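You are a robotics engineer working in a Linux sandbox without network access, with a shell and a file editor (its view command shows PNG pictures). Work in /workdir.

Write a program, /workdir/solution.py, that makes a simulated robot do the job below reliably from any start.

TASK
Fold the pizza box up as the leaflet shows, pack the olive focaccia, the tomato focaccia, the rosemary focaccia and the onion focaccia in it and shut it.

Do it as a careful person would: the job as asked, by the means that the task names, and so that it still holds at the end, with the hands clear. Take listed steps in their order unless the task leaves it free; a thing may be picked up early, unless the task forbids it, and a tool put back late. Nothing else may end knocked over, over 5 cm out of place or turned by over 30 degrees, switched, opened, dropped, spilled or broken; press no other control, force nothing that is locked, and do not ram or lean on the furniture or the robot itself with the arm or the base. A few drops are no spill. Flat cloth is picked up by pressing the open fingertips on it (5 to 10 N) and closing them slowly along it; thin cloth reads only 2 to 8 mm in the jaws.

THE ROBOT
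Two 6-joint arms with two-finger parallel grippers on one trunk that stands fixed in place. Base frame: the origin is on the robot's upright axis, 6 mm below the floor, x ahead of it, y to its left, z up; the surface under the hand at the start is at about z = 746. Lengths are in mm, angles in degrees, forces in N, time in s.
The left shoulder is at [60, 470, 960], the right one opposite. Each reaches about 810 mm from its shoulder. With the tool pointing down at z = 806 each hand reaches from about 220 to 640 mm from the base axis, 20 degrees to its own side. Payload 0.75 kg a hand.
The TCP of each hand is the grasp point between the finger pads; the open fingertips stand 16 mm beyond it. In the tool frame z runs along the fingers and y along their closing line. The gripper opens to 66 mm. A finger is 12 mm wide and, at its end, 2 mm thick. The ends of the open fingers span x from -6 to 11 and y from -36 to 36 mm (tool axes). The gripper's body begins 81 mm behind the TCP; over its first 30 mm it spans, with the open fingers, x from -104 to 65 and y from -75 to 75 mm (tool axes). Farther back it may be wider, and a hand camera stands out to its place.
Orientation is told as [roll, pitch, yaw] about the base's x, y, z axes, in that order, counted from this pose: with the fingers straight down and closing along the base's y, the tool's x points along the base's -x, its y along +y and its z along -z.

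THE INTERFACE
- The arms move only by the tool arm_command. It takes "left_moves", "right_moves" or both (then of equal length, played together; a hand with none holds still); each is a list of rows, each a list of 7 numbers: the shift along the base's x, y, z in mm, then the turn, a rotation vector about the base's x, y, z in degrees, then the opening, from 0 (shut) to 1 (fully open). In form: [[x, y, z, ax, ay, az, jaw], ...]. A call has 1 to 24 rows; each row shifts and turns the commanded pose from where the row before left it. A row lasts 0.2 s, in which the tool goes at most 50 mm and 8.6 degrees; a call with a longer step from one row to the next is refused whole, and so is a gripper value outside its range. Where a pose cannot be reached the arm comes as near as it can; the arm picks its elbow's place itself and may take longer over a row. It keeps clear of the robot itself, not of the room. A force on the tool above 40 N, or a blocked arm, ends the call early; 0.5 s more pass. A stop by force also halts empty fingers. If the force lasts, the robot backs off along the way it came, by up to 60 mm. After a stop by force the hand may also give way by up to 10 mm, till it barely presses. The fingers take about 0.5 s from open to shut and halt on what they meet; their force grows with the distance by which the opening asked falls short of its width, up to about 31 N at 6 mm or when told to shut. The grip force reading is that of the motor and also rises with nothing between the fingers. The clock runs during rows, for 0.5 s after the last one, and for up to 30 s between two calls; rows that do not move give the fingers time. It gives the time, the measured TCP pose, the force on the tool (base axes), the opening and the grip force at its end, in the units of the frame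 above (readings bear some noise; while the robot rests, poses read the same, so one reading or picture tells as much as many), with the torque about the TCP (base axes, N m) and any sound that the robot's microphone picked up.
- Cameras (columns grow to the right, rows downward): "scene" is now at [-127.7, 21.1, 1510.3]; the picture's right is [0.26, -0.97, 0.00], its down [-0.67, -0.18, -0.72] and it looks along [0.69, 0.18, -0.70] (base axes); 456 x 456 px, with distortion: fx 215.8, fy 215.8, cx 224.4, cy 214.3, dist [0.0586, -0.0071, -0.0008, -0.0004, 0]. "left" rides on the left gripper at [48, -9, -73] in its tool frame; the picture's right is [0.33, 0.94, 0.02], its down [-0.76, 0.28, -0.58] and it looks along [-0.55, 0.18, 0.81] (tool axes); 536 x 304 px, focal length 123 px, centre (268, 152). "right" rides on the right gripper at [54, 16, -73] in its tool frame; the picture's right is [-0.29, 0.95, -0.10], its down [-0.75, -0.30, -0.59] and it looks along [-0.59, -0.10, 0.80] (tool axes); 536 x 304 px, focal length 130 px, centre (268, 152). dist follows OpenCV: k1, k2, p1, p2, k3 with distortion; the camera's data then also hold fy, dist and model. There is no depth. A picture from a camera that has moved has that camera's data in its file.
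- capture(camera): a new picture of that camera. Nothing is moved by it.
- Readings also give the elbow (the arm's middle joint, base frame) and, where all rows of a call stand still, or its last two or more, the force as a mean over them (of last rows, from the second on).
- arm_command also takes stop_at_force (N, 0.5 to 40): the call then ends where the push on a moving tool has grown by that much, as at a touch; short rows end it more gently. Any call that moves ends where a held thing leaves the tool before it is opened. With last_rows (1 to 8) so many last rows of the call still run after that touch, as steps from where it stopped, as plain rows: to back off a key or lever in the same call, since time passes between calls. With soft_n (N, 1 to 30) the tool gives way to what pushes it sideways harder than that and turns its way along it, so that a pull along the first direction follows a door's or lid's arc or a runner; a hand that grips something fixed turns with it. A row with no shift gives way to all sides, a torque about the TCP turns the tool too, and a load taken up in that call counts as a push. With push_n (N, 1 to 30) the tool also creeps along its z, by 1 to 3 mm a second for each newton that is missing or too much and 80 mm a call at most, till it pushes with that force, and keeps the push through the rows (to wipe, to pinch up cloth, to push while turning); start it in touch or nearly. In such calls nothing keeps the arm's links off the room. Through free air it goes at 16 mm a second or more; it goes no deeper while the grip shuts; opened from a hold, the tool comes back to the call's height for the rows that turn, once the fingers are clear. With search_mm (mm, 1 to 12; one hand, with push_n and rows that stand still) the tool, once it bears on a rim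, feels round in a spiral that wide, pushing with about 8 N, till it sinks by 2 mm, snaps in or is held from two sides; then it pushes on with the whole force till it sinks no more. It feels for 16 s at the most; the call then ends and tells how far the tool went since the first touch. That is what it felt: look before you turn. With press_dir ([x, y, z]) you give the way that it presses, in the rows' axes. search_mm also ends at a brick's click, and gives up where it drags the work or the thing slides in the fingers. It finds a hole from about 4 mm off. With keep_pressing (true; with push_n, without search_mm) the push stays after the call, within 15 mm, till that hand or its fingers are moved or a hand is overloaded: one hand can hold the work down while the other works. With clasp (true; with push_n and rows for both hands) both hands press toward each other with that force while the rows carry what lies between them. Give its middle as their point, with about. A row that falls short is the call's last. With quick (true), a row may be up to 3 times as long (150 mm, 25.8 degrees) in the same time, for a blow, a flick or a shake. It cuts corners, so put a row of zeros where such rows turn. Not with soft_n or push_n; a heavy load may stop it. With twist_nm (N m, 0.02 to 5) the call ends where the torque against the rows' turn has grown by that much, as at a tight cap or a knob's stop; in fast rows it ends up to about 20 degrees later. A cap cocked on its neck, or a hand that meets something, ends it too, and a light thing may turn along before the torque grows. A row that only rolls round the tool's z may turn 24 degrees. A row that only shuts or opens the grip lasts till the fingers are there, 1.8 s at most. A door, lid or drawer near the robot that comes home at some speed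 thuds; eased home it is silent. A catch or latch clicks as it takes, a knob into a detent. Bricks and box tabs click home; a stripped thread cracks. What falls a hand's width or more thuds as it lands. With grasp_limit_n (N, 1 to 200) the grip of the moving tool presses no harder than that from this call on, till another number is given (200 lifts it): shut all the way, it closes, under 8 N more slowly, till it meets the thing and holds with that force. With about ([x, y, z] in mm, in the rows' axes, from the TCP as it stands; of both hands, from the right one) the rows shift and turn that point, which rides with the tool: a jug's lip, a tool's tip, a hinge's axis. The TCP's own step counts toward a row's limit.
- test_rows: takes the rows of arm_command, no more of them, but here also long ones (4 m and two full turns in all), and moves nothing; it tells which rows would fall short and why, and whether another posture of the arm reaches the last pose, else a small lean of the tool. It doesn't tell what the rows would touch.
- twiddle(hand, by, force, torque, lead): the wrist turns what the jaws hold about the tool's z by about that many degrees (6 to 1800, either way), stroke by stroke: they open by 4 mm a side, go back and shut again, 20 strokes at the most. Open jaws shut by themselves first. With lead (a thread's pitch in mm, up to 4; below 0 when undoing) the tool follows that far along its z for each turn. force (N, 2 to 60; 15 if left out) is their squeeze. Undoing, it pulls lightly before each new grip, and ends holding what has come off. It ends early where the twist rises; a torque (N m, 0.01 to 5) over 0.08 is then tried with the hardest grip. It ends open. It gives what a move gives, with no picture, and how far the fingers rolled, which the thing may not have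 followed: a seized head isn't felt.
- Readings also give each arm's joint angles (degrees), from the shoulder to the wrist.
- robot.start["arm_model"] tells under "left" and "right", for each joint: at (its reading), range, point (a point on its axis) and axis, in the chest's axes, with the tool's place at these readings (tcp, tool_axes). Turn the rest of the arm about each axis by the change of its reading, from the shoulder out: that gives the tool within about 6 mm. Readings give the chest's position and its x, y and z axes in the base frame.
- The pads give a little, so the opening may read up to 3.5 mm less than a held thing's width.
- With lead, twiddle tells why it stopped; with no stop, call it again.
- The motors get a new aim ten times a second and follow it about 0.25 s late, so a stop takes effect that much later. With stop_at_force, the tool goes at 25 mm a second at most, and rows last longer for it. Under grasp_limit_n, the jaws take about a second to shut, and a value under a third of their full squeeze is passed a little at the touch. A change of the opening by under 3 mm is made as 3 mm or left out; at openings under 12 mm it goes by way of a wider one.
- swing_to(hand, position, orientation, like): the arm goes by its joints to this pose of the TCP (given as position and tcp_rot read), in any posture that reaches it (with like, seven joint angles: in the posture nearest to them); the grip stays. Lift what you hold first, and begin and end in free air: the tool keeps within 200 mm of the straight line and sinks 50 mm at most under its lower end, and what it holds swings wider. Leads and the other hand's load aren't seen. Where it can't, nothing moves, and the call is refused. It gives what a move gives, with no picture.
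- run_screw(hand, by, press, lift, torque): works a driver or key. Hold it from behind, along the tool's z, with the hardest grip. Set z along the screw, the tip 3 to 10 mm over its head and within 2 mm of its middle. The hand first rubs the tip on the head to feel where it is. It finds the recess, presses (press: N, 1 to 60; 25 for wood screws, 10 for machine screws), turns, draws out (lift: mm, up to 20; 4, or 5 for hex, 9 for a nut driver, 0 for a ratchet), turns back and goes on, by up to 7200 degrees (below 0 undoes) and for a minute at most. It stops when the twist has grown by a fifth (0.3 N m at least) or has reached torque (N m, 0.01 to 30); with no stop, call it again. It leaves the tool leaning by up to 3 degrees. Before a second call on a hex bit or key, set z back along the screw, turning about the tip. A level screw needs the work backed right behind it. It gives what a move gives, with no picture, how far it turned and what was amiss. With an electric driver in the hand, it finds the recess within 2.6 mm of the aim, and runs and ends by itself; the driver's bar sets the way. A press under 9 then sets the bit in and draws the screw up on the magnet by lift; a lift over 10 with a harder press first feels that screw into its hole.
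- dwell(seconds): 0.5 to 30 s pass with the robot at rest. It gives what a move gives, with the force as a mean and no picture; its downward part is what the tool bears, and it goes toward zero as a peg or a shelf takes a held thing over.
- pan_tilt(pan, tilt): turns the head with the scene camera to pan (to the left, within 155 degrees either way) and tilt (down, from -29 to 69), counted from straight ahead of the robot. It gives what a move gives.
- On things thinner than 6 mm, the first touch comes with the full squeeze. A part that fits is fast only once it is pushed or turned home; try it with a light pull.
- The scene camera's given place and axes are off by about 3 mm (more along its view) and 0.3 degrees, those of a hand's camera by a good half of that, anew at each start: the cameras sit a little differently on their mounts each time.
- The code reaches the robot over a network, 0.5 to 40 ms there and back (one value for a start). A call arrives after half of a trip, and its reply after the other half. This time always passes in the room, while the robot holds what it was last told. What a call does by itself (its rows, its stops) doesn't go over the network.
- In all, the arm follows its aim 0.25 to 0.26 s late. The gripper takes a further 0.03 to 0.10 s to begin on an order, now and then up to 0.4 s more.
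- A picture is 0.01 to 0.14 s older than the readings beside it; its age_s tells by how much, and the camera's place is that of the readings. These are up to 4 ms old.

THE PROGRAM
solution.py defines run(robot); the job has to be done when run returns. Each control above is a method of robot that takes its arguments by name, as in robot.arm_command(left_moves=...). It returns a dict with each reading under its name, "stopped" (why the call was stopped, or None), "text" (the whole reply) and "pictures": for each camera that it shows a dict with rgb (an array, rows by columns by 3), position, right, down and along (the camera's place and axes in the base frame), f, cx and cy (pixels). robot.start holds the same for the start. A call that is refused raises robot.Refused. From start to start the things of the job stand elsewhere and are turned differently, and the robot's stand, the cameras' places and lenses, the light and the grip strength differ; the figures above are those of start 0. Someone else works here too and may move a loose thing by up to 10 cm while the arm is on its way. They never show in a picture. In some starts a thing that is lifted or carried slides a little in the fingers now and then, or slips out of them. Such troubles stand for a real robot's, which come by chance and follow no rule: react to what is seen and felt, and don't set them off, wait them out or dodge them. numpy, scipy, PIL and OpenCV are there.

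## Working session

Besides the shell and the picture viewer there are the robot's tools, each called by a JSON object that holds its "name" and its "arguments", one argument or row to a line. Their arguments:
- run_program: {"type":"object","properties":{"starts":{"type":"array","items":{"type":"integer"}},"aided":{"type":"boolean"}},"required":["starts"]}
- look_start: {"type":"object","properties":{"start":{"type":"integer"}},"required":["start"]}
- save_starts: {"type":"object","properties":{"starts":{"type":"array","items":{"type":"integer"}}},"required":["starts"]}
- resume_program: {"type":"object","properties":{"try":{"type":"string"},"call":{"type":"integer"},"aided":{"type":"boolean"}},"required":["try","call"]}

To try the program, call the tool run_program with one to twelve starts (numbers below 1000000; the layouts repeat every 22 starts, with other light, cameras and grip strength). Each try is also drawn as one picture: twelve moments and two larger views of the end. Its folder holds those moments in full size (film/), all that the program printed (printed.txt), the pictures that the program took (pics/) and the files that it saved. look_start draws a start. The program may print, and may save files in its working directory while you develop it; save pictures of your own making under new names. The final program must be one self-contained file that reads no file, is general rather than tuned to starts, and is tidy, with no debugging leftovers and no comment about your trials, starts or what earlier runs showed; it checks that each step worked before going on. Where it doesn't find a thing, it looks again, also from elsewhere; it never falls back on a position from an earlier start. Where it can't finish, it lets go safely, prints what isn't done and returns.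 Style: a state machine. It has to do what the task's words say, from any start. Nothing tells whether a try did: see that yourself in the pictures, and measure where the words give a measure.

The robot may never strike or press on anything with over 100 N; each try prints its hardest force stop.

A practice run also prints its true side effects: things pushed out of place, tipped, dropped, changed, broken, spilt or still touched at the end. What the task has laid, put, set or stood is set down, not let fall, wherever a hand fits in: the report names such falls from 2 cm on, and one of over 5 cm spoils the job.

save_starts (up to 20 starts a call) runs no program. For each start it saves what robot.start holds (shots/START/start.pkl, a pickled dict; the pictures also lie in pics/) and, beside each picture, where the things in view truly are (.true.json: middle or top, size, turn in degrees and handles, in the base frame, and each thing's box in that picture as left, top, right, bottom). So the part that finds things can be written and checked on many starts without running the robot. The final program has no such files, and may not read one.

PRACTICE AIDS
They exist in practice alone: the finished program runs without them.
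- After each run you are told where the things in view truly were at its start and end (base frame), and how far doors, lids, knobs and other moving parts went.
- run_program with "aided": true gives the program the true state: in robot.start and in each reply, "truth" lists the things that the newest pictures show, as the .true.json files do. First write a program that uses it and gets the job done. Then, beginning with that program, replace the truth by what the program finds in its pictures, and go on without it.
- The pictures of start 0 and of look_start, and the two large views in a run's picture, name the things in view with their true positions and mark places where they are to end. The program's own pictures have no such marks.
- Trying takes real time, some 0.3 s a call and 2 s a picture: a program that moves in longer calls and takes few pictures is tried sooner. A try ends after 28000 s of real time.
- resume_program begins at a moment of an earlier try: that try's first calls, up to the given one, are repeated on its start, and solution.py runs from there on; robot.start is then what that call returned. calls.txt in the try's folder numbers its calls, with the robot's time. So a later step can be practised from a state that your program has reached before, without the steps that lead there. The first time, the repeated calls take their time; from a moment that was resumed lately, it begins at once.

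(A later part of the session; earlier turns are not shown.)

{"name": "run_program", "arguments": {
  "starts": [110,111,114,118,227,113],
  "aided": true
}}

```text
start 110: the program ran to its end; ended at 1354 s after 607 calls; force stops 1, the hardest at 43 N; side effects: none; picture: runs/101_start110/film.png
truly, at the start (base frame, mm): pizza box middle [386.0, 265.0, 748.0], turned -14.0 degrees; olive focaccia middle [342.0, -114.0, 770.0], turned -11.0 degrees; pizza box inside top [387.0, 267.0, 749.0], turned -14.0 degrees; tomato focaccia middle [394.0, -64.0, 770.0], turned 48.0 degrees; rosemary focaccia middle [465.0, -85.0, 770.0], turned -84.0 degrees; onion focaccia middle [404.0, -181.0, 770.0], turned -129.0 degrees; serving board middle [404.0, -99.0, 753.0], turned 144.0 degrees; pizza box front wall middle [361.0, 162.0, 748.0], turned to -0.0 degrees (shut 90.0, open 0.0); pizza box wall top middle [355.0, 136.0, 748.0], turned to -0.0 degrees (shut 90.0, open 0.0); pizza box left front ear middle [239.0, 191.0, 748.0], turned to -0.0 degrees (shut 90.0, open 0.0); pizza box inner wall middle [348.0, 110.0, 748.0], turned to -0.0 degrees (shut 90.0, open 0.0); pizza box left side middle [264.0, 295.0, 748.0], turned to 0.0 degrees (shut 90.0, open 0.0); pizza box right front ear middle [483.0, 131.0, 748.0], turned to -0.0 degrees (shut 90.0, open 0.0); pizza box right side middle [508.0, 235.0, 748.0], turned to 0.0 degrees (shut 90.0, open 0.0); pizza box back wall middle [412.0, 368.0, 748.0], turned to -0.0 degrees (shut 90.0, open 0.0); pizza box left back ear middle [290.0, 397.0, 748.0], turned to 0.0 degrees (shut 90.0, open 0.0)
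truly, at the end (base frame, mm): pizza box middle [331.0, 166.0, 748.0], turned 13.0 degrees; olive focaccia middle [343.0, -110.0, 770.0], turned -11.0 degrees; pizza box inside top [331.0, 167.0, 749.0], turned 13.0 degrees; tomato focaccia middle [395.0, -64.0, 770.0], turned 48.0 degrees; rosemary focaccia middle [466.0, -84.0, 770.0], turned -84.0 degrees; onion focaccia middle [404.0, -181.0, 770.0], turned -129.0 degrees; pizza box wall top middle [349.0, 89.0, 796.0], turned to 93.3 degrees (shut 90.0, open 0.0); pizza box left front ear middle [279.0, 73.0, 772.0], turned to 89.6 degrees (shut 90.0, open 0.0); pizza box inner wall middle [348.0, 93.0, 772.0], turned to 85.9 degrees (shut 90.0, open 0.0); pizza box front wall middle [350.0, 86.0, 772.0], turned to 89.4 degrees (shut 90.0, open 0.0); pizza box back wall middle [307.0, 269.0, 748.0], turned to -0.0 degrees (shut 90.0, open 0.0); pizza box left side middle [232.0, 142.0, 772.0], turned to 89.7 degrees (shut 90.0, open 0.0); pizza box right back ear middle [406.0, 292.0, 772.0], turned to -0.9 degrees (shut 90.0, open 0.0); pizza box left back ear middle [203.0, 243.0, 772.0], turned to -10.1 degrees (shut 90.0, open 0.0); pizza box right side middle [430.0, 189.0, 772.0], turned to 89.7 degrees (shut 90.0, open 0.0); pizza box lid middle [283.0, 366.0, 748.0], turned to 0.0 degrees (shut 90.0, open 0.0)
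truly, parts that move: pizza box front wall turns from 90 (shut) to 0 (open) degrees: -0 at the start, -0.1 to 90.8 on the way, 89.4 at the end; pizza box wall top turns from 90 (shut) to 0 (open) degrees: -0 at the start, -0 to 122.7 on the way, 93.3 at the end; pizza box left front ear turns from 90 (shut) to 0 (open) degrees: -0 at the start, -31.9 to 148.2 on the way, 89.6 at the end; pizza box inner wall turns from 90 (shut) to 0 (open) degrees: -0 at the start, -0 to 108.1 on the way, 85.9 at the end; pizza box left side turns from 90 (shut) to 0 (open) degrees: 0 at the start, 0 to 149.5 on the way, 89.7 at the end; pizza box right front ear turns from 90 (shut) to 0 (open) degrees: -0 at the start, -6.9 to 147.7 on the way, 89.6 at the end; pizza box right side turns from 90 (shut) to 0 (open) degrees: 0 at the start, 0 to 139.4 on the way, 89.7 at the end; pizza box back wall turns from 90 (shut) to 0 (open) degrees: -0 at the start, -1.6 to 1.4 on the way, -0 at the end
#49 CAL off[7 -3 2] L[1 -0 0 -0 -3 0] R[1 0 -1 -4 0 0] 0.49
#399 TROUBLE stopped in row 2 (left hand): the force on the tool passed its limit at 43 N (the readings [328 170]y13 tilt1 back=1 ffe=90 fs=89 front=89 inner=92 top=77
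Starting over with rolling the front wall over because stopped in row 2 (left hand): the force on the tool passed its limit at 43 N (the readings are from after the stop); the commanded pose is now the measured one.
#463 TROUBLE the tabs did not click into their slots [330 168]y12
Starting over with rolling the front wall over because the tabs did not click into their slots.
#540 TROUBLE the tabs did not click into their slots [324 170]y14 tilt1
Starting over with rolling the front wall over because the tabs did not click into their slots.
#602 TROUBLE the tabs did not click into their slots [331 167]y14 tilt1
Stopped because the tabs did not click into their slots. Not done: rolling the front wall over, folding in the far back ear, folding in the near back ear, raising the back wall, folding in the far wing, folding in the near wing, folding in the flap, packing the focaccias, shutting the lid.
['#347 DID 5 hook_inner [313 178]y11 front=11 inner=1 nbe=-11 top=69']

start 111: the program ran to its end; ended at 1518 s after 743 calls; force stops 0; side effects: none; picture: runs/101_start111/film.png
truly, at the start (base frame, mm): pizza box middle [329.0, 178.0, 740.0], turned -3.0 degrees; olive focaccia middle [541.0, -69.0, 762.0], turned 117.0 degrees; pizza box inside top [329.0, 180.0, 742.0], turned -3.0 degrees; tomato focaccia middle [457.0, -201.0, 762.0], turned 95.0 degrees; rosemary focaccia middle [576.0, -173.0, 762.0], turned 74.0 degrees; onion focaccia middle [447.0, -108.0, 762.0], turned -21.0 degrees; serving board middle [504.0, -144.0, 745.0], turned -65.0 degrees; pizza box inner wall middle [320.0, 19.0, 740.0], turned to -0.0 degrees (shut 90.0, open 0.0); pizza box wall top middle [321.0, 45.0, 740.0], turned to -0.0 degrees (shut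 90.0, open 0.0); pizza box right front ear middle [448.0, 64.0, 740.0], turned to -0.0 degrees (shut 90.0, open 0.0); pizza box front wall middle [323.0, 73.0, 740.0], turned to -0.0 degrees (shut 90.0, open 0.0); pizza box left front ear middle [197.0, 78.0, 740.0], turned to -0.0 degrees (shut 90.0, open 0.0); pizza box left side middle [203.0, 185.0, 740.0], turned to 0.0 degrees (shut 90.0, open 0.0); pizza box back wall middle [334.0, 284.0, 740.0], turned to -0.0 degrees (shut 90.0, open 0.0); pizza box left back ear middle [209.0, 290.0, 740.0], turned to 0.0 degrees (shut 90.0, open 0.0); pizza box right side middle [454.0, 171.0, 740.0], turned to 0.0 degrees (shut 90.0, open 0.0)
truly, at the end (base frame, mm): pizza box middle [383.0, 74.0, 740.0], turned -3.0 degrees; pizza box wall top middle [379.0, -5.0, 788.0], turned to 90.4 degrees (shut 90.0, open 0.0); pizza box front wall middle [379.0, -8.0, 764.0], turned to 89.4 degrees (shut 90.0, open 0.0); pizza box inner wall middle [379.0, -1.0, 765.0], turned to 88.7 degrees (shut 90.0, open 0.0); pizza box lid flap middle [379.0, 3.0, 765.0], turned to 86.0 degrees (shut 90.0, open 0.0); pizza box left lid wing middle [289.0, 83.0, 768.0], turned to 99.6 degrees (shut 90.0, open 0.0); pizza box lid middle [383.0, 81.0, 787.0], turned to 93.7 degrees (shut 90.0, open 0.0); pizza box left side middle [281.0, 79.0, 764.0], turned to 89.6 degrees (shut 90.0, open 0.0); pizza box back wall middle [387.0, 156.0, 764.0], turned to 87.5 degrees (shut 90.0, open 0.0); pizza box right side middle [484.0, 68.0, 764.0], turned to 89.6 degrees (shut 90.0, open 0.0); serving board middle [504.0, -144.0, 745.0], turned -65.0 degrees; leaflet middle [656.0, 289.0, 871.0], turned -85.0 degrees
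truly, parts that move: pizza box inner wall turns from 90 (shut) to 0 (open) degrees: -0 at the start, -0 to 109.3 on the way, 88.7 at the end; pizza box wall top turns from 90 (shut) to 0 (open) degrees: -0 at the start, -0 to 119.7 on the way, 90.4 at the end; pizza box right front ear turns from 90 (shut) to 0 (open) degrees: -0 at the start, -12.8 to 151.1 on the way, 89.6 at the end; pizza box front wall turns from 90 (shut) to 0 (open) degrees: -0 at the start, -0 to 90.5 on the way, 89.4 at the end; pizza box left front ear turns from 90 (shut) to 0 (open) degrees: -0 at the start, -21.2 to 157.4 on the way, 89.6 at the end; pizza box left side turns from 90 (shut) to 0 (open) degrees: 0 at the start, 0 to 145.7 on the way, 89.6 at the end; pizza box back wall turns from 90 (shut) to 0 (open) degrees: -0 at the start, -1.6 to 90.7 on the way, 87.5 at the end; pizza box left back ear turns from 90 (shut) to 0 (open) degrees: 0 at the start, -21.5 to 163.6 on the way, 89.8 at the end
#47 CAL off[-0 2 1] L[0 0 -0 -2 0 -2] R[1 -0 0 -1 -1 -0] 0.49
The box is folded, holds the four focaccias and is shut.
['#743 DID 14 shut_lid [383 74]y-3 back=88 fbe=90 flap=86 lid=94 nbe=90']

start 114: the program ran to its end; ended at 1462 s after 750 calls; force stops 0; side effects: none; picture: runs/101_start114/film.png
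truly, at the start (base frame, mm): pizza box middle [447.0, 168.0, 746.0], turned -11.0 degrees; olive focaccia middle [276.0, -319.0, 766.0], turned 147.0 degrees; pizza box inside top [448.0, 169.0, 747.0], turned -11.0 degrees; tomato focaccia middle [362.0, -325.0, 766.0], turned 167.0 degrees; rosemary focaccia middle [384.0, -241.0, 766.0], turned 145.0 degrees; onion focaccia middle [286.0, -219.0, 766.0], turned 100.0 degrees; serving board middle [335.0, -274.0, 750.0], turned -4.0 degrees; pizza box inner wall middle [416.0, 11.0, 746.0], turned to -0.0 degrees (shut 90.0, open 0.0); pizza box wall top middle [421.0, 37.0, 746.0], turned to -0.0 degrees (shut 90.0, open 0.0); pizza box left front ear middle [303.0, 87.0, 746.0], turned to -0.0 degrees (shut 90.0, open 0.0); pizza box front wall middle [426.0, 64.0, 746.0], turned to -0.0 degrees (shut 90.0, open 0.0); pizza box left side middle [324.0, 193.0, 746.0], turned to 0.0 degrees (shut 90.0, open 0.0); pizza box right front ear middle [549.0, 37.0, 746.0], turned to -0.0 degrees (shut 90.0, open 0.0); pizza box right side middle [571.0, 143.0, 746.0], turned to 0.0 degrees (shut 90.0, open 0.0); pizza box left back ear middle [345.0, 296.0, 746.0], turned to 0.0 degrees (shut 90.0, open 0.0); pizza box back wall middle [468.0, 271.0, 746.0], turned to -0.0 degrees (shut 90.0, open 0.0)
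truly, at the end (base frame, mm): pizza box middle [412.0, 14.0, 746.0], turned -17.0 degrees; pizza box wall top middle [389.0, -61.0, 794.0], turned to 90.4 degrees (shut 90.0, open 0.0); pizza box lid flap middle [391.0, -54.0, 775.0], turned to 87.5 degrees (shut 90.0, open 0.0); pizza box front wall middle [388.0, -65.0, 770.0], turned to 89.4 degrees (shut 90.0, open 0.0); pizza box inner wall middle [390.0, -58.0, 770.0], turned to 88.7 degrees (shut 90.0, open 0.0); pizza box lid middle [414.0, 20.0, 795.0], turned to 92.0 degrees (shut 90.0, open 0.0); pizza box left lid wing middle [323.0, 45.0, 776.0], turned to 100.1 degrees (shut 90.0, open 0.0); pizza box left side middle [314.0, 43.0, 770.0], turned to 89.6 degrees (shut 90.0, open 0.0); pizza box left back ear middle [363.0, 110.0, 770.0], turned to 90.9 degrees (shut 90.0, open 0.0); pizza box back wall middle [436.0, 93.0, 770.0], turned to 87.5 degrees (shut 90.0, open 0.0); serving board middle [335.0, -274.0, 750.0], turned -4.0 degrees; pizza box right side middle [509.0, -16.0, 770.0], turned to 89.6 degrees (shut 90.0, open 0.0); leaflet middle [773.0, 250.0, 877.0], turned -107.0 degrees
truly, parts that move: pizza box inner wall turns from 90 (shut) to 0 (open) degrees: -0 at the start, -0 to 106.7 on the way, 88.7 at the end; pizza box wall top turns from 90 (shut) to 0 (open) degrees: -0 at the start, -0 to 119.8 on the way, 90.4 at the end; pizza box left front ear turns from 90 (shut) to 0 (open) degrees: -0 at the start, -20.8 to 154 on the way, 89.6 at the end; pizza box front wall turns from 90 (shut) to 0 (open) degrees: -0 at the start, -0 to 90.8 on the way, 89.4 at the end; pizza box left side turns from 90 (shut) to 0 (open) degrees: 0 at the start, 0 to 145.5 on the way, 89.6 at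 the end; pizza box right front ear turns from 90 (shut) to 0 (open) degrees: -0 at the start, -13.1 to 146.7 on the way, 89.6 at the end; pizza box right side turns from 90 (shut) to 0 (open) degrees: 0 at the start, 0 to 142.4 on the way, 89.6 at the end; pizza box left back ear turns from 90 (shut) to 0 (open) degrees: 0 at the start, -21.1 to 165.2 on the way, 90.9 at the end
#46 CAL off[-1 2 0] L[0 0 0 -2 0 -2] R[-0 -0 0 1 -1 1] 0.47
#472 TROUBLE the far wing did not fold flat [387 62]y-1 back=41 fw=76 lid=-0
Starting over with folding in the far wing because the far wing did not fold flat.
#663 TROUBLE the focaccia is not between the fingers [412 11]y-17
Starting over with packing the focaccias because the focaccia is not between the fingers.
The box is folded, holds the four focaccias and is shut.
['#750 DID 14 shut_lid [412 14]y-17 back=88 fbe=91 flap=88 lid=92 nbe=91']

start 118: the program ran to its end; ended at 1343 s after 689 calls; force stops 0; side effects: none; picture: runs/101_start118/film.png
truly, at the start (base frame, mm): pizza box middle [287.0, 71.0, 738.0], turned -10.0 degrees; olive focaccia middle [463.0, -203.0, 759.0], turned 144.0 degrees; pizza box inside top [287.0, 72.0, 740.0], turned -10.0 degrees; tomato focaccia middle [510.0, -279.0, 759.0], turned -14.0 degrees; rosemary focaccia middle [401.0, -312.0, 759.0], turned 91.0 degrees; onion focaccia middle [384.0, -228.0, 759.0], turned 156.0 degrees; serving board middle [439.0, -249.0, 743.0], turned -63.0 degrees; pizza box front wall middle [269.0, -34.0, 738.0], turned to -0.0 degrees (shut 90.0, open 0.0); pizza box wall top middle [264.0, -61.0, 738.0], turned to -0.0 degrees (shut 90.0, open 0.0); pizza box inner wall middle [260.0, -87.0, 738.0], turned to -0.0 degrees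 (shut 90.0, open 0.0); pizza box right front ear middle [392.0, -57.0, 738.0], turned to -0.0 degrees (shut 90.0, open 0.0); pizza box right side middle [411.0, 49.0, 738.0], turned to 0.0 degrees (shut 90.0, open 0.0); pizza box left side middle [163.0, 92.0, 738.0], turned to 0.0 degrees (shut 90.0, open 0.0); pizza box back wall middle [305.0, 175.0, 738.0], turned to -0.0 degrees (shut 90.0, open 0.0); pizza box right back ear middle [429.0, 153.0, 738.0], turned to 0.0 degrees (shut 90.0, open 0.0); pizza box left back ear middle [181.0, 196.0, 738.0], turned to 0.0 degrees (shut 90.0, open 0.0)
truly, at the end (base frame, mm): pizza box middle [382.0, 5.0, 738.0], turned 1.0 degrees; pizza box wall top middle [383.0, -74.0, 787.0], turned to 89.0 degrees (shut 90.0, open 0.0); pizza box lid flap middle [383.0, -65.0, 767.0], turned to 87.1 degrees (shut 90.0, open 0.0); pizza box front wall middle [383.0, -77.0, 763.0], turned to 89.4 degrees (shut 90.0, open 0.0); pizza box inner wall middle [383.0, -70.0, 763.0], turned to 90.2 degrees (shut 90.0, open 0.0); pizza box left lid wing middle [288.0, 7.0, 768.0], turned to 100.0 degrees (shut 90.0, open 0.0); pizza box lid middle [381.0, 12.0, 787.0], turned to 92.5 degrees (shut 90.0, open 0.0); pizza box left side middle [280.0, 3.0, 763.0], turned to 90.6 degrees (shut 90.0, open 0.0); pizza box back wall middle [380.0, 88.0, 763.0], turned to 87.4 degrees (shut 90.0, open 0.0); serving board middle [439.0, -249.0, 743.0], turned -63.0 degrees; pizza box right side middle [483.0, 7.0, 763.0], turned to 89.5 degrees (shut 90.0, open 0.0); leaflet middle [700.0, 72.0, 870.0], turned -89.0 degrees
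truly, parts that move: pizza box front wall turns from 90 (shut) to 0 (open) degrees: -0 at the start, -0.1 to 92.2 on the way, 89.4 at the end; pizza box wall top turns from 90 (shut) to 0 (open) degrees: -0 at the start, -0 to 120.2 on the way, 89 at the end; pizza box inner wall turns from 90 (shut) to 0 (open) degrees: -0 at the start, -0 to 109.2 on the way, 90.2 at the end; pizza box right front ear turns from 90 (shut) to 0 (open) degrees: -0 at the start, -15.6 to 148.4 on the way, 89.6 at the end; pizza box right side turns from 90 (shut) to 0 (open) degrees: 0 at the start, 0 to 143.5 on the way, 89.5 at the end; pizza box left side turns from 90 (shut) to 0 (open) degrees: 0 at the start, 0 to 146.3 on the way, 90.6 at the end; pizza box back wall turns from 90 (shut) to 0 (open) degrees: -0 at the start, -1.5 to 90.6 on the way, 87.4 at the end; pizza box right back ear turns from 90 (shut) to 0 (open) degrees: 0 at the start, -15.9 to 159.9 on the way, 89.4 at the end
#46 CAL off[2 -1 2] L[1 1 -1 -1 -1 -1] R[1 0 -0 -4 -0 5] 0.49
The box is folded, holds the four focaccias and is shut.
['#689 DID 14 shut_lid [382 5]y1 back=87 fbe=89 flap=87 lid=92']

start 227: the program ran to its end; ended at 1532 s after 750 calls; force stops 0; side effects: none; picture: runs/101_start227/film.png
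truly, at the start (base frame, mm): pizza box middle [338.0, 206.0, 749.0], turned 5.0 degrees; olive focaccia middle [453.0, -164.0, 770.0], turned 16.0 degrees; pizza box inside top [338.0, 207.0, 751.0], turned 5.0 degrees; tomato focaccia middle [343.0, -134.0, 770.0], turned -170.0 degrees; rosemary focaccia middle [369.0, -199.0, 770.0], turned 128.0 degrees; onion focaccia middle [427.0, -94.0, 770.0], turned 176.0 degrees; pizza box front wall middle [347.0, 100.0, 749.0], turned to -0.0 degrees (shut 90.0, open 0.0); pizza box wall top middle [349.0, 73.0, 749.0], turned to -0.0 degrees (shut 90.0, open 0.0); pizza box inner wall middle [351.0, 46.0, 749.0], turned to -0.0 degrees (shut 90.0, open 0.0); pizza box left front ear middle [222.0, 89.0, 749.0], turned to -0.0 degrees (shut 90.0, open 0.0); pizza box right front ear middle [472.0, 109.0, 749.0], turned to -0.0 degrees (shut 90.0, open 0.0); pizza box left side middle [213.0, 196.0, 749.0], turned to 0.0 degrees (shut 90.0, open 0.0); pizza box right side middle [464.0, 216.0, 749.0], turned to 0.0 degrees (shut 90.0, open 0.0); pizza box back wall middle [330.0, 311.0, 749.0], turned to -0.0 degrees (shut 90.0, open 0.0); serving board middle [403.0, -130.0, 753.0], turned 109.0 degrees; pizza box left back ear middle [205.0, 301.0, 749.0], turned to 0.0 degrees (shut 90.0, open 0.0)
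truly, at the end (base frame, mm): pizza box middle [377.0, 182.0, 749.0], turned 1.0 degrees; pizza box wall top middle [379.0, 104.0, 797.0], turned to 89.6 degrees (shut 90.0, open 0.0); pizza box lid flap middle [379.0, 112.0, 777.0], turned to 86.9 degrees (shut 90.0, open 0.0); pizza box front wall middle [379.0, 100.0, 773.0], turned to 89.4 degrees (shut 90.0, open 0.0); pizza box inner wall middle [379.0, 108.0, 774.0], turned to 89.6 degrees (shut 90.0, open 0.0); pizza box lid middle [377.0, 189.0, 797.0], turned to 92.8 degrees (shut 90.0, open 0.0); pizza box left lid wing middle [284.0, 185.0, 779.0], turned to 101.2 degrees (shut 90.0, open 0.0); pizza box left side middle [276.0, 181.0, 773.0], turned to 89.5 degrees (shut 90.0, open 0.0); pizza box left back ear middle [301.0, 259.0, 773.0], turned to 89.9 degrees (shut 90.0, open 0.0); pizza box back wall middle [376.0, 265.0, 773.0], turned to 87.5 degrees (shut 90.0, open 0.0); pizza box right side middle [479.0, 184.0, 773.0], turned to 89.5 degrees (shut 90.0, open 0.0); serving board middle [403.0, -130.0, 753.0], turned 109.0 degrees
truly, parts that move: pizza box front wall turns from 90 (shut) to 0 (open) degrees: -0 at the start, -0.1 to 90.5 on the way, 89.4 at the end; pizza box wall top turns from 90 (shut) to 0 (open) degrees: -0 at the start, -0 to 114.2 on the way, 89.6 at the end; pizza box inner wall turns from 90 (shut) to 0 (open) degrees: -0 at the start, -0 to 109.4 on the way, 89.6 at the end; pizza box left front ear turns from 90 (shut) to 0 (open) degrees: -0 at the start, -29.8 to 144.3 on the way, 89.6 at the end; pizza box right front ear turns from 90 (shut) to 0 (open) degrees: -0 at the start, -14.3 to 146.2 on the way, 89.6 at the end; pizza box left side turns from 90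 (shut) to 0 (open) degrees: 0 at the start, 0 to 149 on the way, 89.5 at the end; pizza box right side turns from 90 (shut) to 0 (open) degrees: 0 at the start, 0 to 143 on the way, 89.5 at the end; pizza box back wall turns from 90 (shut) to 0 (open) degrees: -0 at the start, -1.6 to 90.7 on the way, 87.5 at the end
#49 CAL off[2 -2 3] L[-1 -0 -0 2 0 -0] R[-1 -0 -0 1 0 -5] 0.51
#471 TROUBLE the far wing did not fold flat [387 105]y-1 back=41 fw=76 lid=-0
Starting over with folding in the far wing because the far wing did not fold flat.
The box is folded, holds the four focaccias and is shut.
['#750 DID 14 shut_lid [377 182]y1 back=88 fbe=90 flap=87 lid=93 nbe=90']

start 113: the program ran to its end; ended at 1518 s after 778 calls; force stops 0; side effects: none; picture: runs/101_start113/film.png
truly, at the start (base frame, mm): pizza box middle [389.0, 184.0, 736.0], turned 8.0 degrees; olive focaccia middle [522.0, -178.0, 756.0], turned 122.0 degrees; pizza box inside top [388.0, 185.0, 738.0], turned 8.0 degrees; tomato focaccia middle [595.0, -137.0, 756.0], turned 152.0 degrees; rosemary focaccia middle [455.0, -140.0, 756.0], turned -134.0 degrees; onion focaccia middle [523.0, -84.0, 756.0], turned 88.0 degrees; pizza box left front ear middle [280.0, 59.0, 736.0], turned to -0.0 degrees (shut 90.0, open 0.0); pizza box left side middle [264.0, 165.0, 736.0], turned to 0.0 degrees (shut 90.0, open 0.0); pizza box front wall middle [404.0, 79.0, 736.0], turned to -0.0 degrees (shut 90.0, open 0.0); pizza box wall top middle [408.0, 52.0, 736.0], turned to -0.0 degrees (shut 90.0, open 0.0); pizza box inner wall middle [412.0, 25.0, 736.0], turned to -0.0 degrees (shut 90.0, open 0.0); serving board middle [517.0, -133.0, 741.0], turned -134.0 degrees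; pizza box left back ear middle [249.0, 270.0, 736.0], turned to 0.0 degrees (shut 90.0, open 0.0); pizza box back wall middle [374.0, 288.0, 736.0], turned to -0.0 degrees (shut 90.0, open 0.0); pizza box right front ear middle [528.0, 95.0, 736.0], turned to -0.0 degrees (shut 90.0, open 0.0); pizza box right side middle [513.0, 202.0, 736.0], turned to 0.0 degrees (shut 90.0, open 0.0)
truly, at the end (base frame, mm): pizza box middle [334.0, 49.0, 736.0], turned -12.0 degrees; olive focaccia middle [379.0, 86.0, 748.0], turned -102.0 degrees; pizza box inside top [334.0, 51.0, 738.0], turned -12.0 degrees; tomato focaccia middle [307.0, 107.0, 748.0], turned -103.0 degrees; rosemary focaccia middle [366.0, 20.0, 748.0], turned -104.0 degrees; onion focaccia middle [523.0, -84.0, 756.0], turned 88.0 degrees; serving board middle [517.0, -133.0, 741.0], turned -134.0 degrees; pizza box left lid wing middle [279.0, 247.0, 817.0], turned to 99.9 degrees (shut 90.0, open 0.0); pizza box lid flap middle [385.0, 295.0, 857.0], turned to 69.3 degrees (shut 90.0, open 0.0); pizza box right side middle [434.0, 28.0, 760.0], turned to 89.1 degrees (shut 90.0, open 0.0); pizza box lid middle [372.0, 234.0, 799.0], turned to -0.2 degrees (shut 90.0, open 0.0); pizza box wall top middle [318.0, -28.0, 784.0], turned to 87.9 degrees (shut 90.0, open 0.0); pizza box left back ear middle [277.0, 144.0, 761.0], turned to 83.3 degrees (shut 90.0, open 0.0); pizza box front wall middle [317.0, -31.0, 760.0], turned to 89.4 degrees (shut 90.0, open 0.0); pizza box inner wall middle [318.0, -24.0, 761.0], turned to 91.2 degrees (shut 90.0, open 0.0); pizza box right lid wing middle [464.0, 208.0, 817.0], turned to 97.5 degrees (shut 90.0, open 0.0)
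truly, parts that move: pizza box left front ear turns from 90 (shut) to 0 (open) degrees: -0 at the start, -26.2 to 148.9 on the way, 89.6 at the end; pizza box left side turns from 90 (shut) to 0 (open) degrees: 0 at the start, 0 to 147.5 on the way, 89.1 at the end; pizza box front wall turns from 90 (shut) to 0 (open) degrees: -0 at the start, -0.1 to 90.5 on the way, 89.4 at the end; pizza box wall top turns from 90 (shut) to 0 (open) degrees: -0 at the start, -0 to 118.5 on the way, 87.9 at the end; pizza box inner wall turns from 90 (shut) to 0 (open) degrees: -0 at the start, -0 to 108.8 on the way, 91.2 at the end; pizza box left back ear turns from 90 (shut) to 0 (open) degrees: 0 at the start, -26.5 to 167.1 on the way, 83.3 at the end; pizza box back wall turns from 90 (shut) to 0 (open) degrees: -0 at the start, -1.5 to 90.7 on the way, 30.6 at the end; pizza box right front ear turns from 90 (shut) to 0 (open) degrees: -0 at the start, -7.5 to 143.2 on the way, 89.6 at the end
#48 CAL off[-2 1 3] L[1 -0 -0 -2 1 -2] R[1 0 0 -3 -2 -5] 0.52
#729 TROUBLE a focaccia is no longer where it was [334 49]y-12
Starting over with packing the focaccias because a focaccia is no longer where it was.
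#745 TROUBLE a focaccia is no longer where it was [334 49]y-12
Starting over with packing the focaccias because a focaccia is no longer where it was.
#761 TROUBLE a focaccia is no longer where it was [334 49]y-12
Starting over with packing the focaccias because a focaccia is no longer where it was.
#777 TROUBLE a focaccia is no longer where it was [334 49]y-12
Stopped because a focaccia is no longer where it was. Not done: packing the focaccias, shutting the lid.
['#635 DID 12 fold_flap [335 52]y-12 back=32 flap=69']
```

```bash
cd /workdir; grep -h "piece\|GRASP" runs/101_start{111,114,118,227}/detail.txt | cut -c1-70 | awk '{printf "%s | ", $0; if ($2=="GRASP") print ""}' | sed 's/\[[-0-9]* [-0-9]*\]y[-0-9]*//g'; echo; tail -32 runs/101_start113/detail.txt | cut -c1-150
```

```text
#582 piece ol err[-1 -1 -1] -0 moved=2.8  | #584 piece ol err[-1 -1 -1] -0 moved=0.4  | #592 GRASP r[207 -105 20] off[-2 0 -1] F[-2 -1 2] w41  | 
#609 piece to err[-2 -2 -1] 1 moved=3.7  | #613 piece to err[-3 -2 -1] 1 moved=0.7  | #618 GRASP r[135 -246 16] off[0 0 -1] F[1 1 1] w40  | 
#635 piece ro err[1 -2 -1] 1 moved=2.4  | #639 piece ro err[-1 -1 -1] 2 moved=2.8  | #645 GRASP r[246 -207 14] off[-1 -2 -1] F[-2 -1 4] w38  | 
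#661 piece on err[-1 1 -1] 1 moved=4.1  | #664 piece on err[-2 0 -1] 1 moved=1.7  | #670 GRASP r[110 -144 14] off[-0 1 -1] F[3 4 -0] w40  | 
#583 piece ol err[-0 0 1] 1 moved=3.4  | #587 piece ol err[-2 1 1] 1 moved=1.4  | #591 GRASP r[-27 -363 15] off[1 -1 -1] F[-0 0 3] w44  | 
#605 piece to err[6 -1 1] -1 moved=0.5  | #608 piece to err[7 -1 1] -1 moved=0.5  | #614 GRASP r[36 -342 14] off[-1 -1 -2] F[1 0 1] w44  | 
#630 piece ro err[6 0 1] -0 moved=4.2  | #633 piece ro err[7 -0 1] 1 moved=1.9  | #637 GRASP r[35 -250 14] off[-1 -0 -1] F[0 -1 3] w44  | 
#650 piece on err[3 -0 1] 1 moved=3.7  | #652 piece on err[8 -0 1] -3 moved=6.5  | #660 GRASP r[-57 -246 18] off[2 6 3] F[1 1 -0] w44  | 
#681 piece on err[3 -0 1] -0 moved=6.0  | #684 piece on err[8 -0 1] -3 moved=5.8  | #689 GRASP r[-54 -251 12] off[-1 -1 -2] F[-0 1 2] w44  | 
#552 piece ol err[1 -3 -0] 0 moved=4.6  | #554 piece ol err[2 -3 -0] 0 moved=1.0  | #558 GRASP r[74 -202 16] off[-0 0 -1] F[1 0 1] w40  | 
#576 piece to err[0 2 -0] 1 moved=2.3  | #580 piece to err[-3 1 -0] 1 moved=3.5  | #586 GRASP r[117 -285 13] off[-0 -2 -2] F[-1 0 2] w40  | 
#602 piece ro err[3 -4 -0] -1 moved=3.4  | #606 piece ro err[4 -4 -0] 2 moved=3.0  | #610 GRASP r[18 -310 15] off[-1 -0 -0] F[1 1 1] w40  | 
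#624 piece on err[-1 -3 -0] 0 moved=4.1  | #626 piece on err[0 -3 -0] 0 moved=1.6  | #631 GRASP r[-2 -232 13] off[-2 -2 -1] F[1 0 2] w40  | 
#594 piece ol err[-3 1 -0] 1 moved=1.4  | #597 piece ol err[-4 1 -0] -1 moved=1.9  | #603 GRASP r[136 -239 15] off[-0 -2 -1] F[-0 -1 1] w38  | 
#617 piece to err[3 -0 -0] -1 moved=2.0  | #621 piece to err[4 -2 -0] -1 moved=1.4  | #627 GRASP r[24 -208 16] off[-2 -1 0] F[1 1 0] w38  | 
#642 piece ro err[5 0 -0] -0 moved=2.4  | #645 piece ro err[6 0 -0] 1 moved=1.6  | #650 GRASP r[55 -265 14] off[-2 -0 -2] F[-0 -1 1] w39  | 
#666 piece on err[2 -2 -0] -0 moved=2.3  | #668 piece on err[4 -2 -0] -0 moved=1.8  | #673 GRASP r[114 -165 14] off[-1 -1 -1] F[-1 -1 2] w38  | 

#676 piece to err[8 0 1] -4 moved=3.7 [334 49]y-12
#684 GRASP r[285 -128 23] off[3 -0 2] F[-1 -1 1] w41 [334 49]y-12
#692 SET r[-38 28 9] off[-0 -0 1] F[-2 -4 5] w41 [334 49]y-12 back=31 nbe=83
#696 PACKED 2/2 0 ol[37 41 12]0 to[-38 47 12]-1 on[214 -94 20]10 [334 49]y-12
#698 hues [[9, 12, 10], [-19, 5, 16]] [334 49]y-12
#698 grips pitch=15 lean=15 cost=1.5 [334 49]y-12
#701 piece ro err[4 -0 1] 2 moved=1.5 [334 49]y-12
#705 piece ro err[5 -0 1] 2 moved=1.1 [334 49]y-12
#713 GRASP r[152 -173 12] off[-3 -3 -3] F[1 1 1] w40 [334 49]y-12
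#720 SET r[37 -37 7] off[1 0 0] F[-1 1 1] w40 [334 49]y-12
#724 PACKED 3/3 0 ol[37 41 12]0 to[-38 47 12]-1 ro[39 -26 12]-2 on[214 -94 20]10 [334 49]y-12
#726 hues [[-22, 4, 13]] [334 49]y-12
#726 grips pitch=20 lean=15 cost=3.3 [334 49]y-12
#729 TROUBLE a focaccia is no longer where it was [334 49]y-12
#733 glance m0.56 e[-1 3]-0.0 nbe=96/83
#738 look m0.58 e[-0 3]0.0 nbe=96/83
#741 PACKED 3/3 0 ol[37 43 12]-0 to[-38 49 12]-1 ro[38 -25 12]-2 on[213 -95 20]10 [334 49]y-12
#743 hues [[-19, 5, 15]] [334 49]y-12
#743 grips pitch=20 lean=15 cost=3.0 [334 49]y-12
#745 TROUBLE a focaccia is no longer where it was [334 49]y-12
#749 glance m0.56 e[-2 2]-0.1 nbe=96/83
#754 look m0.58 e[-1 2]-0.2 nbe=96/83
#757 PACKED 3/3 0 ol[37 44 12]-0 to[-37 50 12]-1 ro[38 -23 12]-2 on[213 -93 20]10 [334 49]y-12
#759 hues [[-19, 5, 16]] [334 49]y-12
#759 grips pitch=20 lean=15 cost=3.0 [334 49]y-12
#761 TROUBLE a focaccia is no longer where it was [334 49]y-12
#765 glance m0.56 e[-2 1]-0.0 nbe=96/83
#770 look m0.58 e[-0 2]-0.1 nbe=96/83
#773 PACKED 3/3 0 ol[37 44 12]-0 to[-38 50 12]-1 ro[38 -23 12]-2 on[213 -93 20]10 [334 49]y-12
#775 hues [[-20, 5, 16]] [334 49]y-12
#775 grips pitch=20 lean=15 cost=3.0 [334 49]y-12
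#777 TROUBLE a focaccia is no longer where it was [334 49]y-12
```

```bash
cd /workdir; awk '/DID 4/,/#470/' runs/101_start110/detail.txt | cut -c1-170 | head -90; cat pm.py lg.py
```

```text
#301 DID 4 crease_front [336 217]y-21 back=0 front=35 inner=1 nfe=85 ns=86 top=1
#307 glance m0.48 e[2 -1]0.4 nfe=93/85
#309 side grip l[100 1 22] off[-4 -0 -2] F[-1 0 4] w2 cost=-0.7 [331 219]y-22 fs=82
#318 look m0.41 e[-2 1]-0.5 ns=66/86 nfe=93/85
#318 PUT [330 168]12 [319 168]y12 front=34
#323 glance m0.59 e[-2 3]-0.3 nfe=93/85
#324 ready r[1 -157 28] off[1 -0 -0] F[-2 -3 1] w0 [319 168]y12
#328 ready l[1 -102 26] off[1 -0 0] F[2 -2 -3] w0 [319 168]y12
#329 pinned l[-1 -110 4] off[-1 4 -5] F[-2 7 14] w0 [319 169]y12 tilt1 back=-1 front=6 inner=13 top=40
#330 [-2 -2 2] r[1 -139 31] off[1 -2 -3] F[0 -7 -0] w0 [319 169]y12 tilt1 front=4 inner=12 top=59
#332 [-1 -4 2] r[-9 -113 42] off[-9 10 2] F[-1 -6 2] w0 [319 170]y12 tilt1 front=1 inner=11 top=104
#334 [1 -4 2] r[-7 -103 33] off[-7 5 -0] F[-4 -6 6] w0 [319 170]y12 tilt1 top=122
#336 hook r[-7 -103 33] off[-7 5 -1] F[-3 -5 6] w0 [319 170]y12 tilt1 inner=9
#347 look m0.45 e[-0 1]-0.7 ns=52/86 nfe=93/85
#347 DID 5 hook_inner [313 178]y11 front=11 inner=1 nbe=-11 top=69
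#352 glance m0.44 e[-1 -0]-0.0 ns=50/86 nfe=93/85
#355 side grip l[104 2 23] off[-0 1 -1] F[0 -1 1] w2 cost=-1.2 [311 178]y11 fs=83
#363 look m0.46 e[-1 1]-0.7 ns=38/86 nfe=93/85
#363 PUT [330 168]12 [323 169]y13 fs=81
#367 glance m0.53 e[0 1]-0.3 ns=34/86 nfe=93/85
#371 landed l[1 31 4] off[1 -4 5] F[-3 5 11] w0 dz=2.5 [324 167]y12 back=0
#374 held l[1 31 4] off[0 -0 1] F[-1 1 18] w0 [325 166]y12
#379 [-1 -3 1] r[-11 -88 47] off[-1 3 2] F[2 -2 -3] w66 [325 166]y12 front=41
#380 [-0 -2 1] r[-12 -84 57] off[-2 -1 -3] F[1 -3 -1] w66 [325 166]y12 front=58
#381 [0 -0 1] r[-12 -72 64] off[-2 -1 -2] F[-3 -7 2] w66 [325 166]y12 ffe=99 front=86 nfe=91 top=65
#382 [1 2 -1] r[-14 -77 57] off[-4 1 -1] F[1 -3 1] w45 [324 166]y12 ffe=104 front=91 nfe=97 top=63
#383 [1 -0 1] r[-13 -70 50] off[-3 2 -3] F[0 -4 -2] w43 [324 166]y12 ffe=102
#384 [1 1 1] r[-12 -70 46] off[-2 -1 -2] F[-2 -5 4] w40 [324 166]y12 ffe=105 fs=86 inner=3 ns=87 top=78
#385 [2 1 2] r[-12 -71 39] off[-2 -2 -4] F[-3 -5 7] w40 [324 166]y12 fs=92 inner=7 ns=90 top=93
#386 [2 1 1] r[-10 -73 59] off[0 2 3] F[0 -5 2] w44 [324 166]y12 ffe=97 fs=86 inner=2 nfe=90 ns=88 top=68
#387 [1 1 1] r[-13 -70 45] off[-3 -0 -3] F[-1 -5 2] w41 [324 166]y12 fs=87 nfe=91 top=78
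#388 [1 2 2] r[-15 -70 35] off[-5 -2 -7] F[-2 -5 6] w38 [324 166]y12 ffe=95 fs=92 inner=10 ns=90 top=98
#389 [2 3 3] r[-14 -69 30] off[-4 -1 -5] F[-2 -4 8] w38 [324 166]y12 ffe=94 inner=20
!! 390 stopped in row 2 (right hand) the held thing left the tool; the commanded pose is now the measured one
#393 [2 2 5] r[-12 -71 24] off[-2 -1 -6] F[-1 -3 6] w34 [325 168]y13 ffe=91 inner=37 nfe=90
#394 [2 3 5] r[-13 -73 21] off[-3 -1 -3] F[-4 -5 6] w28 [325 168]y13 inner=47
#395 [2 4 -2] r[-10 -73 13] off[-0 -4 0] F[-4 -8 8] w28 [325 168]y13 inner=54
#396 [2 6 -4] r[-9 -72 10] off[1 -3 2] F[-2 -8 9] w29 [325 168]y13 inner=55
!! 397 stopped in row 2 (left hand) the force on the tool passed its limit at 43 N (the readings are from after the stop); the commanded pose is now the measured one
#399 TROUBLE stopped in row 2 (left hand): the force on the tool passed its limit at 43 N (the readings [328 170]y13 tilt1 back=1 ffe=90 fs=89 front=89 inner=92 top=77
!! 403 heard click, click
#407 glance m0.55 e[-2 1]-0.8 top=9/81 inner=87/98 fs=78/89 ns=15/89 nfe=102/90
#416 look m0.51 e[-3 1]-1.3 top=3/81 fs=78/89 ffe=99/90 ns=12/89 nfe=81/90
#420 glance m0.52 e[-5 3]-1.4 top=3/81 fs=78/89 ffe=99/90 ns=12/89 nfe=81/90
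#424 landed l[4 29 4] off[4 -6 5] F[-2 4 9] w0 dz=2.6 [331 168]y11 back=0 inner=98 top=81
#427 held l[5 28 4] off[0 -1 1] F[1 -3 18] w0 [332 166]y12
#431 [1 2 -0] r[-13 -70 64] off[-3 -0 -3] F[-2 -9 3] w66 [332 167]y11 front=90
#432 [2 2 0] r[-13 -70 64] off[-3 0 -3] F[-0 -6 1] w66 [332 167]y11
#433 [1 0 1] r[-11 -71 66] off[-1 1 -1] F[1 -4 -1] w66 [332 167]y11
#434 [1 1 -1] r[-12 -77 58] off[-2 1 -0] F[1 -3 1] w45 [331 167]y11
#435 [1 1 -0] r[-14 -71 51] off[-4 1 -2] F[0 -4 -2] w43 [331 167]y11
#436 [2 1 2] r[-15 -71 40] off[-5 -1 -7] F[-2 -4 2] w40 [331 167]y11 front=90
#437 [3 2 4] r[-16 -73 33] off[-6 -5 -11] F[-3 -4 2] w40 [331 167]y11
#438 [2 2 2] r[-5 -74 66] off[5 1 10] F[-1 -6 1] w44 [331 167]y11 front=90
#439 [1 1 1] r[-15 -71 43] off[-5 -1 -6] F[-0 -6 3] w41 [331 167]y11 front=90
#440 [2 2 5] r[-20 -73 26] off[-10 -5 -16] F[-4 -5 0] w41 [331 167]y11
#441 [2 3 6] r[-15 -72 25] off[-5 -5 -10] F[-3 -4 1] w38 [331 167]y11
#442 [2 3 6] r[-14 -72 23] off[-4 -2 -6] F[-3 -6 1] w34 [331 167]y11
#443 [2 3 6] r[-13 -75 18] off[-3 -3 -7] F[-2 -6 2] w27 [331 167]y11
#444 [1 3 0] r[-12 -75 6] off[-2 -6 -7] F[-3 -6 2] w27 [331 167]y11
#445 [3 6 -1] r[-11 -74 5] off[-1 -5 -3] F[-6 -11 4] w28 [331 167]y11
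#446 rock r[-8 -80 5] off[2 -7 -3] F[6 6 -1] w8 [332 171]y12 top=83
#447 rock r[-9 -81 6] off[1 -2 -2] F[-2 -5 0] w9 [332 170]y11 front=90 inner=97
#448 rock r[-13 -80 5] off[-3 -1 -3] F[8 11 1] w11 [330 168]y10 front=89
#449 rock r[-13 -83 5] off[-3 -5 -3] F[-6 -12 1] w9 [329 168]y11 front=90 top=84
#450 rock r[-13 -80 5] off[-3 -1 -3] F[7 12 0] w13 [329 168]y11 front=89 inner=95
#451 rock r[-12 -83 5] off[-2 -6 -3] F[-7 -15 2] w9 [330 168]y11 front=90 top=86
#452 rock r[-12 -79 5] off[-2 -1 -3] F[8 11 -2] w15 [329 167]y11 front=89 inner=94
#453 rock r[-11 -83 6] off[-1 -8 -2] F[-5 -12 1] w9 [330 168]y12 tilt1 front=90 top=87
#454 rock r[-13 -79 5] off[-3 -1 -3] F[9 12 -1] w15 [329 167]y11 front=89 inner=92
#455 rock r[-11 -83 7] off[-1 -8 -1] F[-8 -15 1] w9 [330 168]y12 tilt1 front=90 top=89
#456 rock r[-13 -79 4] off[-3 -1 -4] F[8 12 -4] w15 [329 167]y11 front=89 inner=91
#457 rock r[-11 -83 6] off[-1 -8 -2] F[-8 -15 2] w9 [330 168]y12 tilt1 front=90 top=90
#458 rock r[-12 -79 4] off[-2 -1 -4] F[7 12 -4] w15 [329 167]y11 front=89 inner=90
#459 rock r[-11 -83 6] off[-1 -8 -2] F[-8 -16 2] w9 [330 168]y12 tilt1 front=90
#460 rock r[-12 -79 4] off[-2 -1 -4] F[8 12 -4] w15 [329 167]y11 front=89
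#461 rock r[-10 -83 6] off[-0 -8 -2] F[-7 -14 2] w9 [330 168]y12 tilt1 front=90 top=92
#462 rock r[-12 -79 4] off[-2 -1 -4] F[9 14 -3] w15 [329 167]y12 front=89 inner=88
#463 rock r[-10 -83 5] off[-0 -8 -3] F[-8 -16 3] w9 [330 168]y12 front=90
#463 TROUBLE the tabs did not click into their slots [330 168]y12
#471 glance m0.52 e[-3 2]-1.1 top=0/92 inner=96/87 fs=81/90 ffe=99/90 nfe=78/90
#479 look m0.51 e[-1 -0]-0.8 top=3/92 inner=99/87 fs=81/90 ffe=96/90 ns=6/90
#485 glance m0.45 e[-6 8]-0.8 top=3/92 inner=99/87 fs=81/90 ffe=96/90 ns=6/90
#487 side grip l[104 0 24] off[0 -1 -0] F[1 -1 1] w2 cost=-1.2 [329 169]y11 tilt4 fw=1 front=89
#495 look m0.51 e[-2 1]-0.7 top=3/92 inner=99/87 fs=81/89 ffe=96/90 ns=6/90
#495 PUT [330 168]12 [324 172]y12
#499 glance m0.51 e[-2 3]-0.6 top=3/92 inner=99/87 fs=81/89 ffe=96/90 ns=6/90
#503 landed l[3 30 4] off[3 -5 5] F[-3 6 14] w0 dz=2.5 [326 169]y12
#505 held l[3 29 4] off[0 -0 1] F[2 0 14] w0 [327 169]y12
#508 [2 4 -2] r[-11 -71 66] off[-1 -1 -1] F[-3 -9 2] w66 [326 169]y12 front=90
"""pm.py RUNDIR from to [cams]: montage of a run's pics"""
import sys,glob,os,json,numpy as np,cv2
from PIL import Image
d=glob.glob(f'/workdir/runs/{sys.argv[1].replace("_","_start")}')[0];W=eval('np.r_[%s]'%sys.argv[2]);ims=[]
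for f in sorted(glob.glob(d+'/pics/*.png')):
    n,c=os.path.basename(f)[:-4].split('_')
    if int(n) in W and (len(sys.argv)<4 or c[0] in sys.argv[3]):
        im=np.array(Image.open(f).convert('RGB'))
        if c=='scene': im=cv2.resize(im[160:330,100:400],(536,304),interpolation=cv2.INTER_CUBIC)
        else: im=im[::-1,::-1]
        im=(255*(im/255.)**.8).astype('uint8').copy();cv2.putText(im,f'{n} {c}',(4,296),0,.55,(255,255,0),2);ims.append(im)
print(d,len(ims));ims+=[ims[0]*0]*(-len(ims)%3)
Image.fromarray(np.vstack([np.hstack(ims[i:i+3]) for i in range(0,len(ims),3)])).save('/workdir/pics/m.png')
import sys,pickle,glob,numpy as np
np.set_printoptions(precision=0,suppress=True,linewidth=220)
exec(open('src/a_head.py').read()+open('src/b_kin.py').read())
import logs;L=logs.load(sys.argv[1])['log'];said={}
short=lambda k:''.join(w[0] for w in k.split()) if ' ' in k else k
for i in range(int(sys.argv[2])-1,min(len(L),int(sys.argv[3]))):
    n,kw,o,last,pose,ang=L[i][:6];t=f'{i+1} {n[:3]}'
    for h in SIDE:
        if h+'_moves' in kw or kw.get('hand')==h:
            T=frame(Rotation.from_euler('xyz',last[h+'_tcp_rot'],degrees=True).as_matrix()@DOWN,last[h+'_position'])
            t+=f" {h[0].upper()}{len(kw.get(h+'_moves',[]))} {apply((inverse(pose) if pose is not None else np.eye(4))@T,TIP)}r{np.array(last[h+'_tcp_rot'])}F{np.array(last[h+'_force'])}w{last[h+'_grip_width']:.0f}"
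            if len(sys.argv)>4: t+=f" q{np.delete(last[h+'_joint angles'],2)}"
        else: t+=f" {h[0]}F{np.array(last[h+'_force'])}"
    ch={k:v for k,v in ang.items() if abs(v-said.get(k,0))>=1};said.update(ch)
    t+=(f' {pose[:3,3]} ' if pose is not None else '')+' '.join(f'{short(k)}={v:.0f}' for k,v in ch.items())
    print(' '.join(t.replace('. ',' ').replace('.]',']').split()).replace('[ ','['))
```

```bash
cd /workdir; cat logs.py; python3 lg.py 101_110 374 400 | cut -c1-170; echo; python3 lg.py 101_114 652 664 | cut -c1-170; grep -h "heard" runs/*/detail.txt | sed 's/!! [0-9]* //' | sort | uniq -c
```

```text
import glob,pickle,cv2
def rundir(a): return sorted(glob.glob('/workdir/runs/*'))[-1] if a=='-' else sorted(glob.glob('/workdir/runs/'+(a.replace('_','_start') if '_' in a else a+'*')))[-1]
def load(a):
    d=pickle.load(open((a if a.startswith('/') else rundir(a))+'/log.pkl','rb'))
    for l in d['log']:
        for p in (l[2].get('pictures',{}) if l else {}).values(): p['rgb']=cv2.imdecode(p['rgb'],1)
    return d
374 arm L2 [2 26 11]r[-24 -30 -40]F[-1 0 18]w0 rF[-1 -4 -0] [325 166 748] front=11 top=69 nfe=85 inner=1 ns=86 ffe=84 fs=81 nbe=-10 fbe=-1
375 arm lF[1 1 19] R14 [-20 -168 67]r[49 -10 -5]F[-2 -3 2]w66 [325 166 748]
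376 arm lF[1 1 18] R7 [0 -126 28]r[49 -9 -5]F[-2 -4 3]w66 [325 166 748]
377 arm lF[0 -1 20] R1 [0 -125 28]r[50 -10 -5]F[3 3 1]w66 [325 166 748]
378 arm lF[-0 1 19] R1 [-1 -125 28]r[50 -9 -5]F[2 2 -2]w66 [325 166 748]
379 arm lF[0 2 20] R8 [-2 -96 48]r[50 -10 -5]F[3 -2 -3]w66 [325 166 748] front=41
380 arm lF[-0 3 20] R4 [-1 -93 58]r[56 -8 -6]F[1 -3 -1]w66 [325 166 748] front=58
381 arm lF[-0 3 21] R4 [1 -82 65]r[62 -7 -7]F[-1 -8 2]w66 [325 166 748] front=86 top=65 nfe=91 ffe=99
382 arm lF[-1 3 22] R4 [1 -88 58]r[68 -5 -8]F[2 -2 1]w45 [324 166 748] front=91 top=63 nfe=97 ffe=104
383 arm lF[-1 2 22] R6 [-4 -78 51]r[47 -9 -4]F[1 -4 -2]w43 [324 166 748] ffe=102
384 arm lF[-1 2 22] R4 [-8 -75 47]r[32 -11 0]F[-1 -6 4]w40 [324 166 748] top=78 inner=3 ns=87 ffe=105 fs=86
385 arm lF[-0 2 20] R4 [-11 -74 38]r[21 -14 3]F[-2 -5 7]w40 [324 166 748] top=93 inner=7 ns=90 fs=92
386 arm lF[0 4 24] R10 [2 -83 60]r[59 -8 -6]F[1 -5 2]w44 [324 166 748] top=68 nfe=90 inner=2 ns=88 ffe=97 fs=86
387 arm lF[-1 1 21] R8 [-8 -75 46]r[35 -11 -0]F[0 -5 2]w41 [324 166 748] top=78 nfe=91 fs=87
388 arm lF[-0 1 21] R5 [-14 -73 34]r[19 -14 4]F[-1 -5 6]w38 [324 166 748] top=98 inner=10 ns=90 ffe=95 fs=92
389 arm lF[-1 1 20] R2 [-15 -71 28]r[13 -16 6]F[-1 -4 8]w38 [324 166 748] inner=20 ffe=94
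390 arm lF[0 1 5] R2 [-14 -73 23]r[10 -17 7]F[0 2 3]w35 [324 166 748] nfe=90 inner=32 ffe=93
391 swi L0 [2 25 11]r[-24 -30 -40]F[-0 -0 2]w0 rF[1 -1 2] [325 168 748] inner=38
392 swi lF[0 -1 2] R0 [-14 -76 23]r[9 -17 7]F[-1 2 2]w34 [325 168 748] inner=37 ffe=91
393 arm L1 [2 25 10]r[-25 -30 -40]F[-5 4 35]w0 R1 [-15 -74 21]r[10 -18 6]F[-0 -3 6]w34 [325 168 748]
394 arm lF[-4 5 36] R2 [-16 -76 18]r[6 -18 8]F[-3 -6 6]w28 [325 168 748] inner=47 ffe=90
395 arm lF[-5 5 37] R5 [-14 -76 9]r[1 -20 10]F[-2 -9 8]w28 [325 168 748] inner=54
396 arm lF[-5 5 38] R2 [-13 -76 5]r[1 -20 10]F[-1 -8 9]w29 [325 168 748] inner=55
397 arm lF[-2 2 6] R3 [-13 -79 5]r[2 -20 9]F[-2 -10 2]w22 [327 169 750] front=89 top=87 inner=76 fs=89 back=1
398 swi L0 [-0 22 10]r[-25 -30 -40]F[-0 0 3]w0 rF[-3 -9 2] [327 170 750] top=79 inner=89
399 swi lF[0 0 2] R0 [-13 -81 5]r[2 -20 9]F[2 2 -0]w17 [328 170 749] top=77 inner=92
400 arm L10 [1 21 11]r[-25 -30 -40]F[-3 1 4]w0 R10 [-13 -86 3]r[1 -19 9]F[2 2 1]w8 [327 170 748] front=90 top=72 inner=108 fs=88 back=0

652 cap lF[2 -2 1] rF[-0 0 1] [412 11 746] inner=91 top=88 nfe=90 front=89 ns=89 ffe=90 fs=89 nbe=90 back=28 nw=100 flap=69 fw=99 fbe=92
653 arm lF[3 -1 0] R4 [-53 -247 43]r[-0 -11 -80]F[-1 -2 1]w61 [412 11 746]
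654 arm lF[3 -1 0] R1 [-53 -248 44]r[-0 -11 -80]F[2 3 -1]w61 [412 11 746]
655 arm lF[3 -1 1] R1 [-52 -250 40]r[0 -12 -80]F[0 0 2]w61 [412 11 746]
656 arm lF[4 -2 0] R6 [-53 -250 14]r[-0 -12 -80]F[1 0 1]w61 [412 11 746]
657 arm lF[3 -1 -0] R1 [-53 -251 15]r[-0 -12 -80]F[-0 0 -1]w61 [412 11 746]
658 arm lF[3 -2 0] R1 [-52 -246 17]r[0 -11 -80]F[0 0 -2]w61 [412 11 746]
659 arm lF[3 -1 0] R3 [-52 -243 19]r[0 -11 -80]F[0 2 0]w44 [412 11 746]
660 dwe lF[3 -2 0] rF[1 0 -0] [412 11 746]
661 arm lF[-1 0 1] R6 [-52 -247 88]r[0 -11 -80]F[-1 -1 -1]w25 [412 11 746]
662 swi L0 [-78 177 217]r[-27 -12 -11]F[-0 1 1]w66 rF[0 -0 0] [412 11 746]
663 swi lF[0 0 -0] R0 [-52 -248 88]r[0 -11 -80]F[-1 0 -0]w0 [412 11 746]
664 arm L1 [-78 177 218]r[-27 -12 -11]F[4 -2 0]w66 R1 [-52 -244 89]r[0 -11 -80]F[-1 -1 -1]w0 [412 11 746]
     32 heard click, click
```

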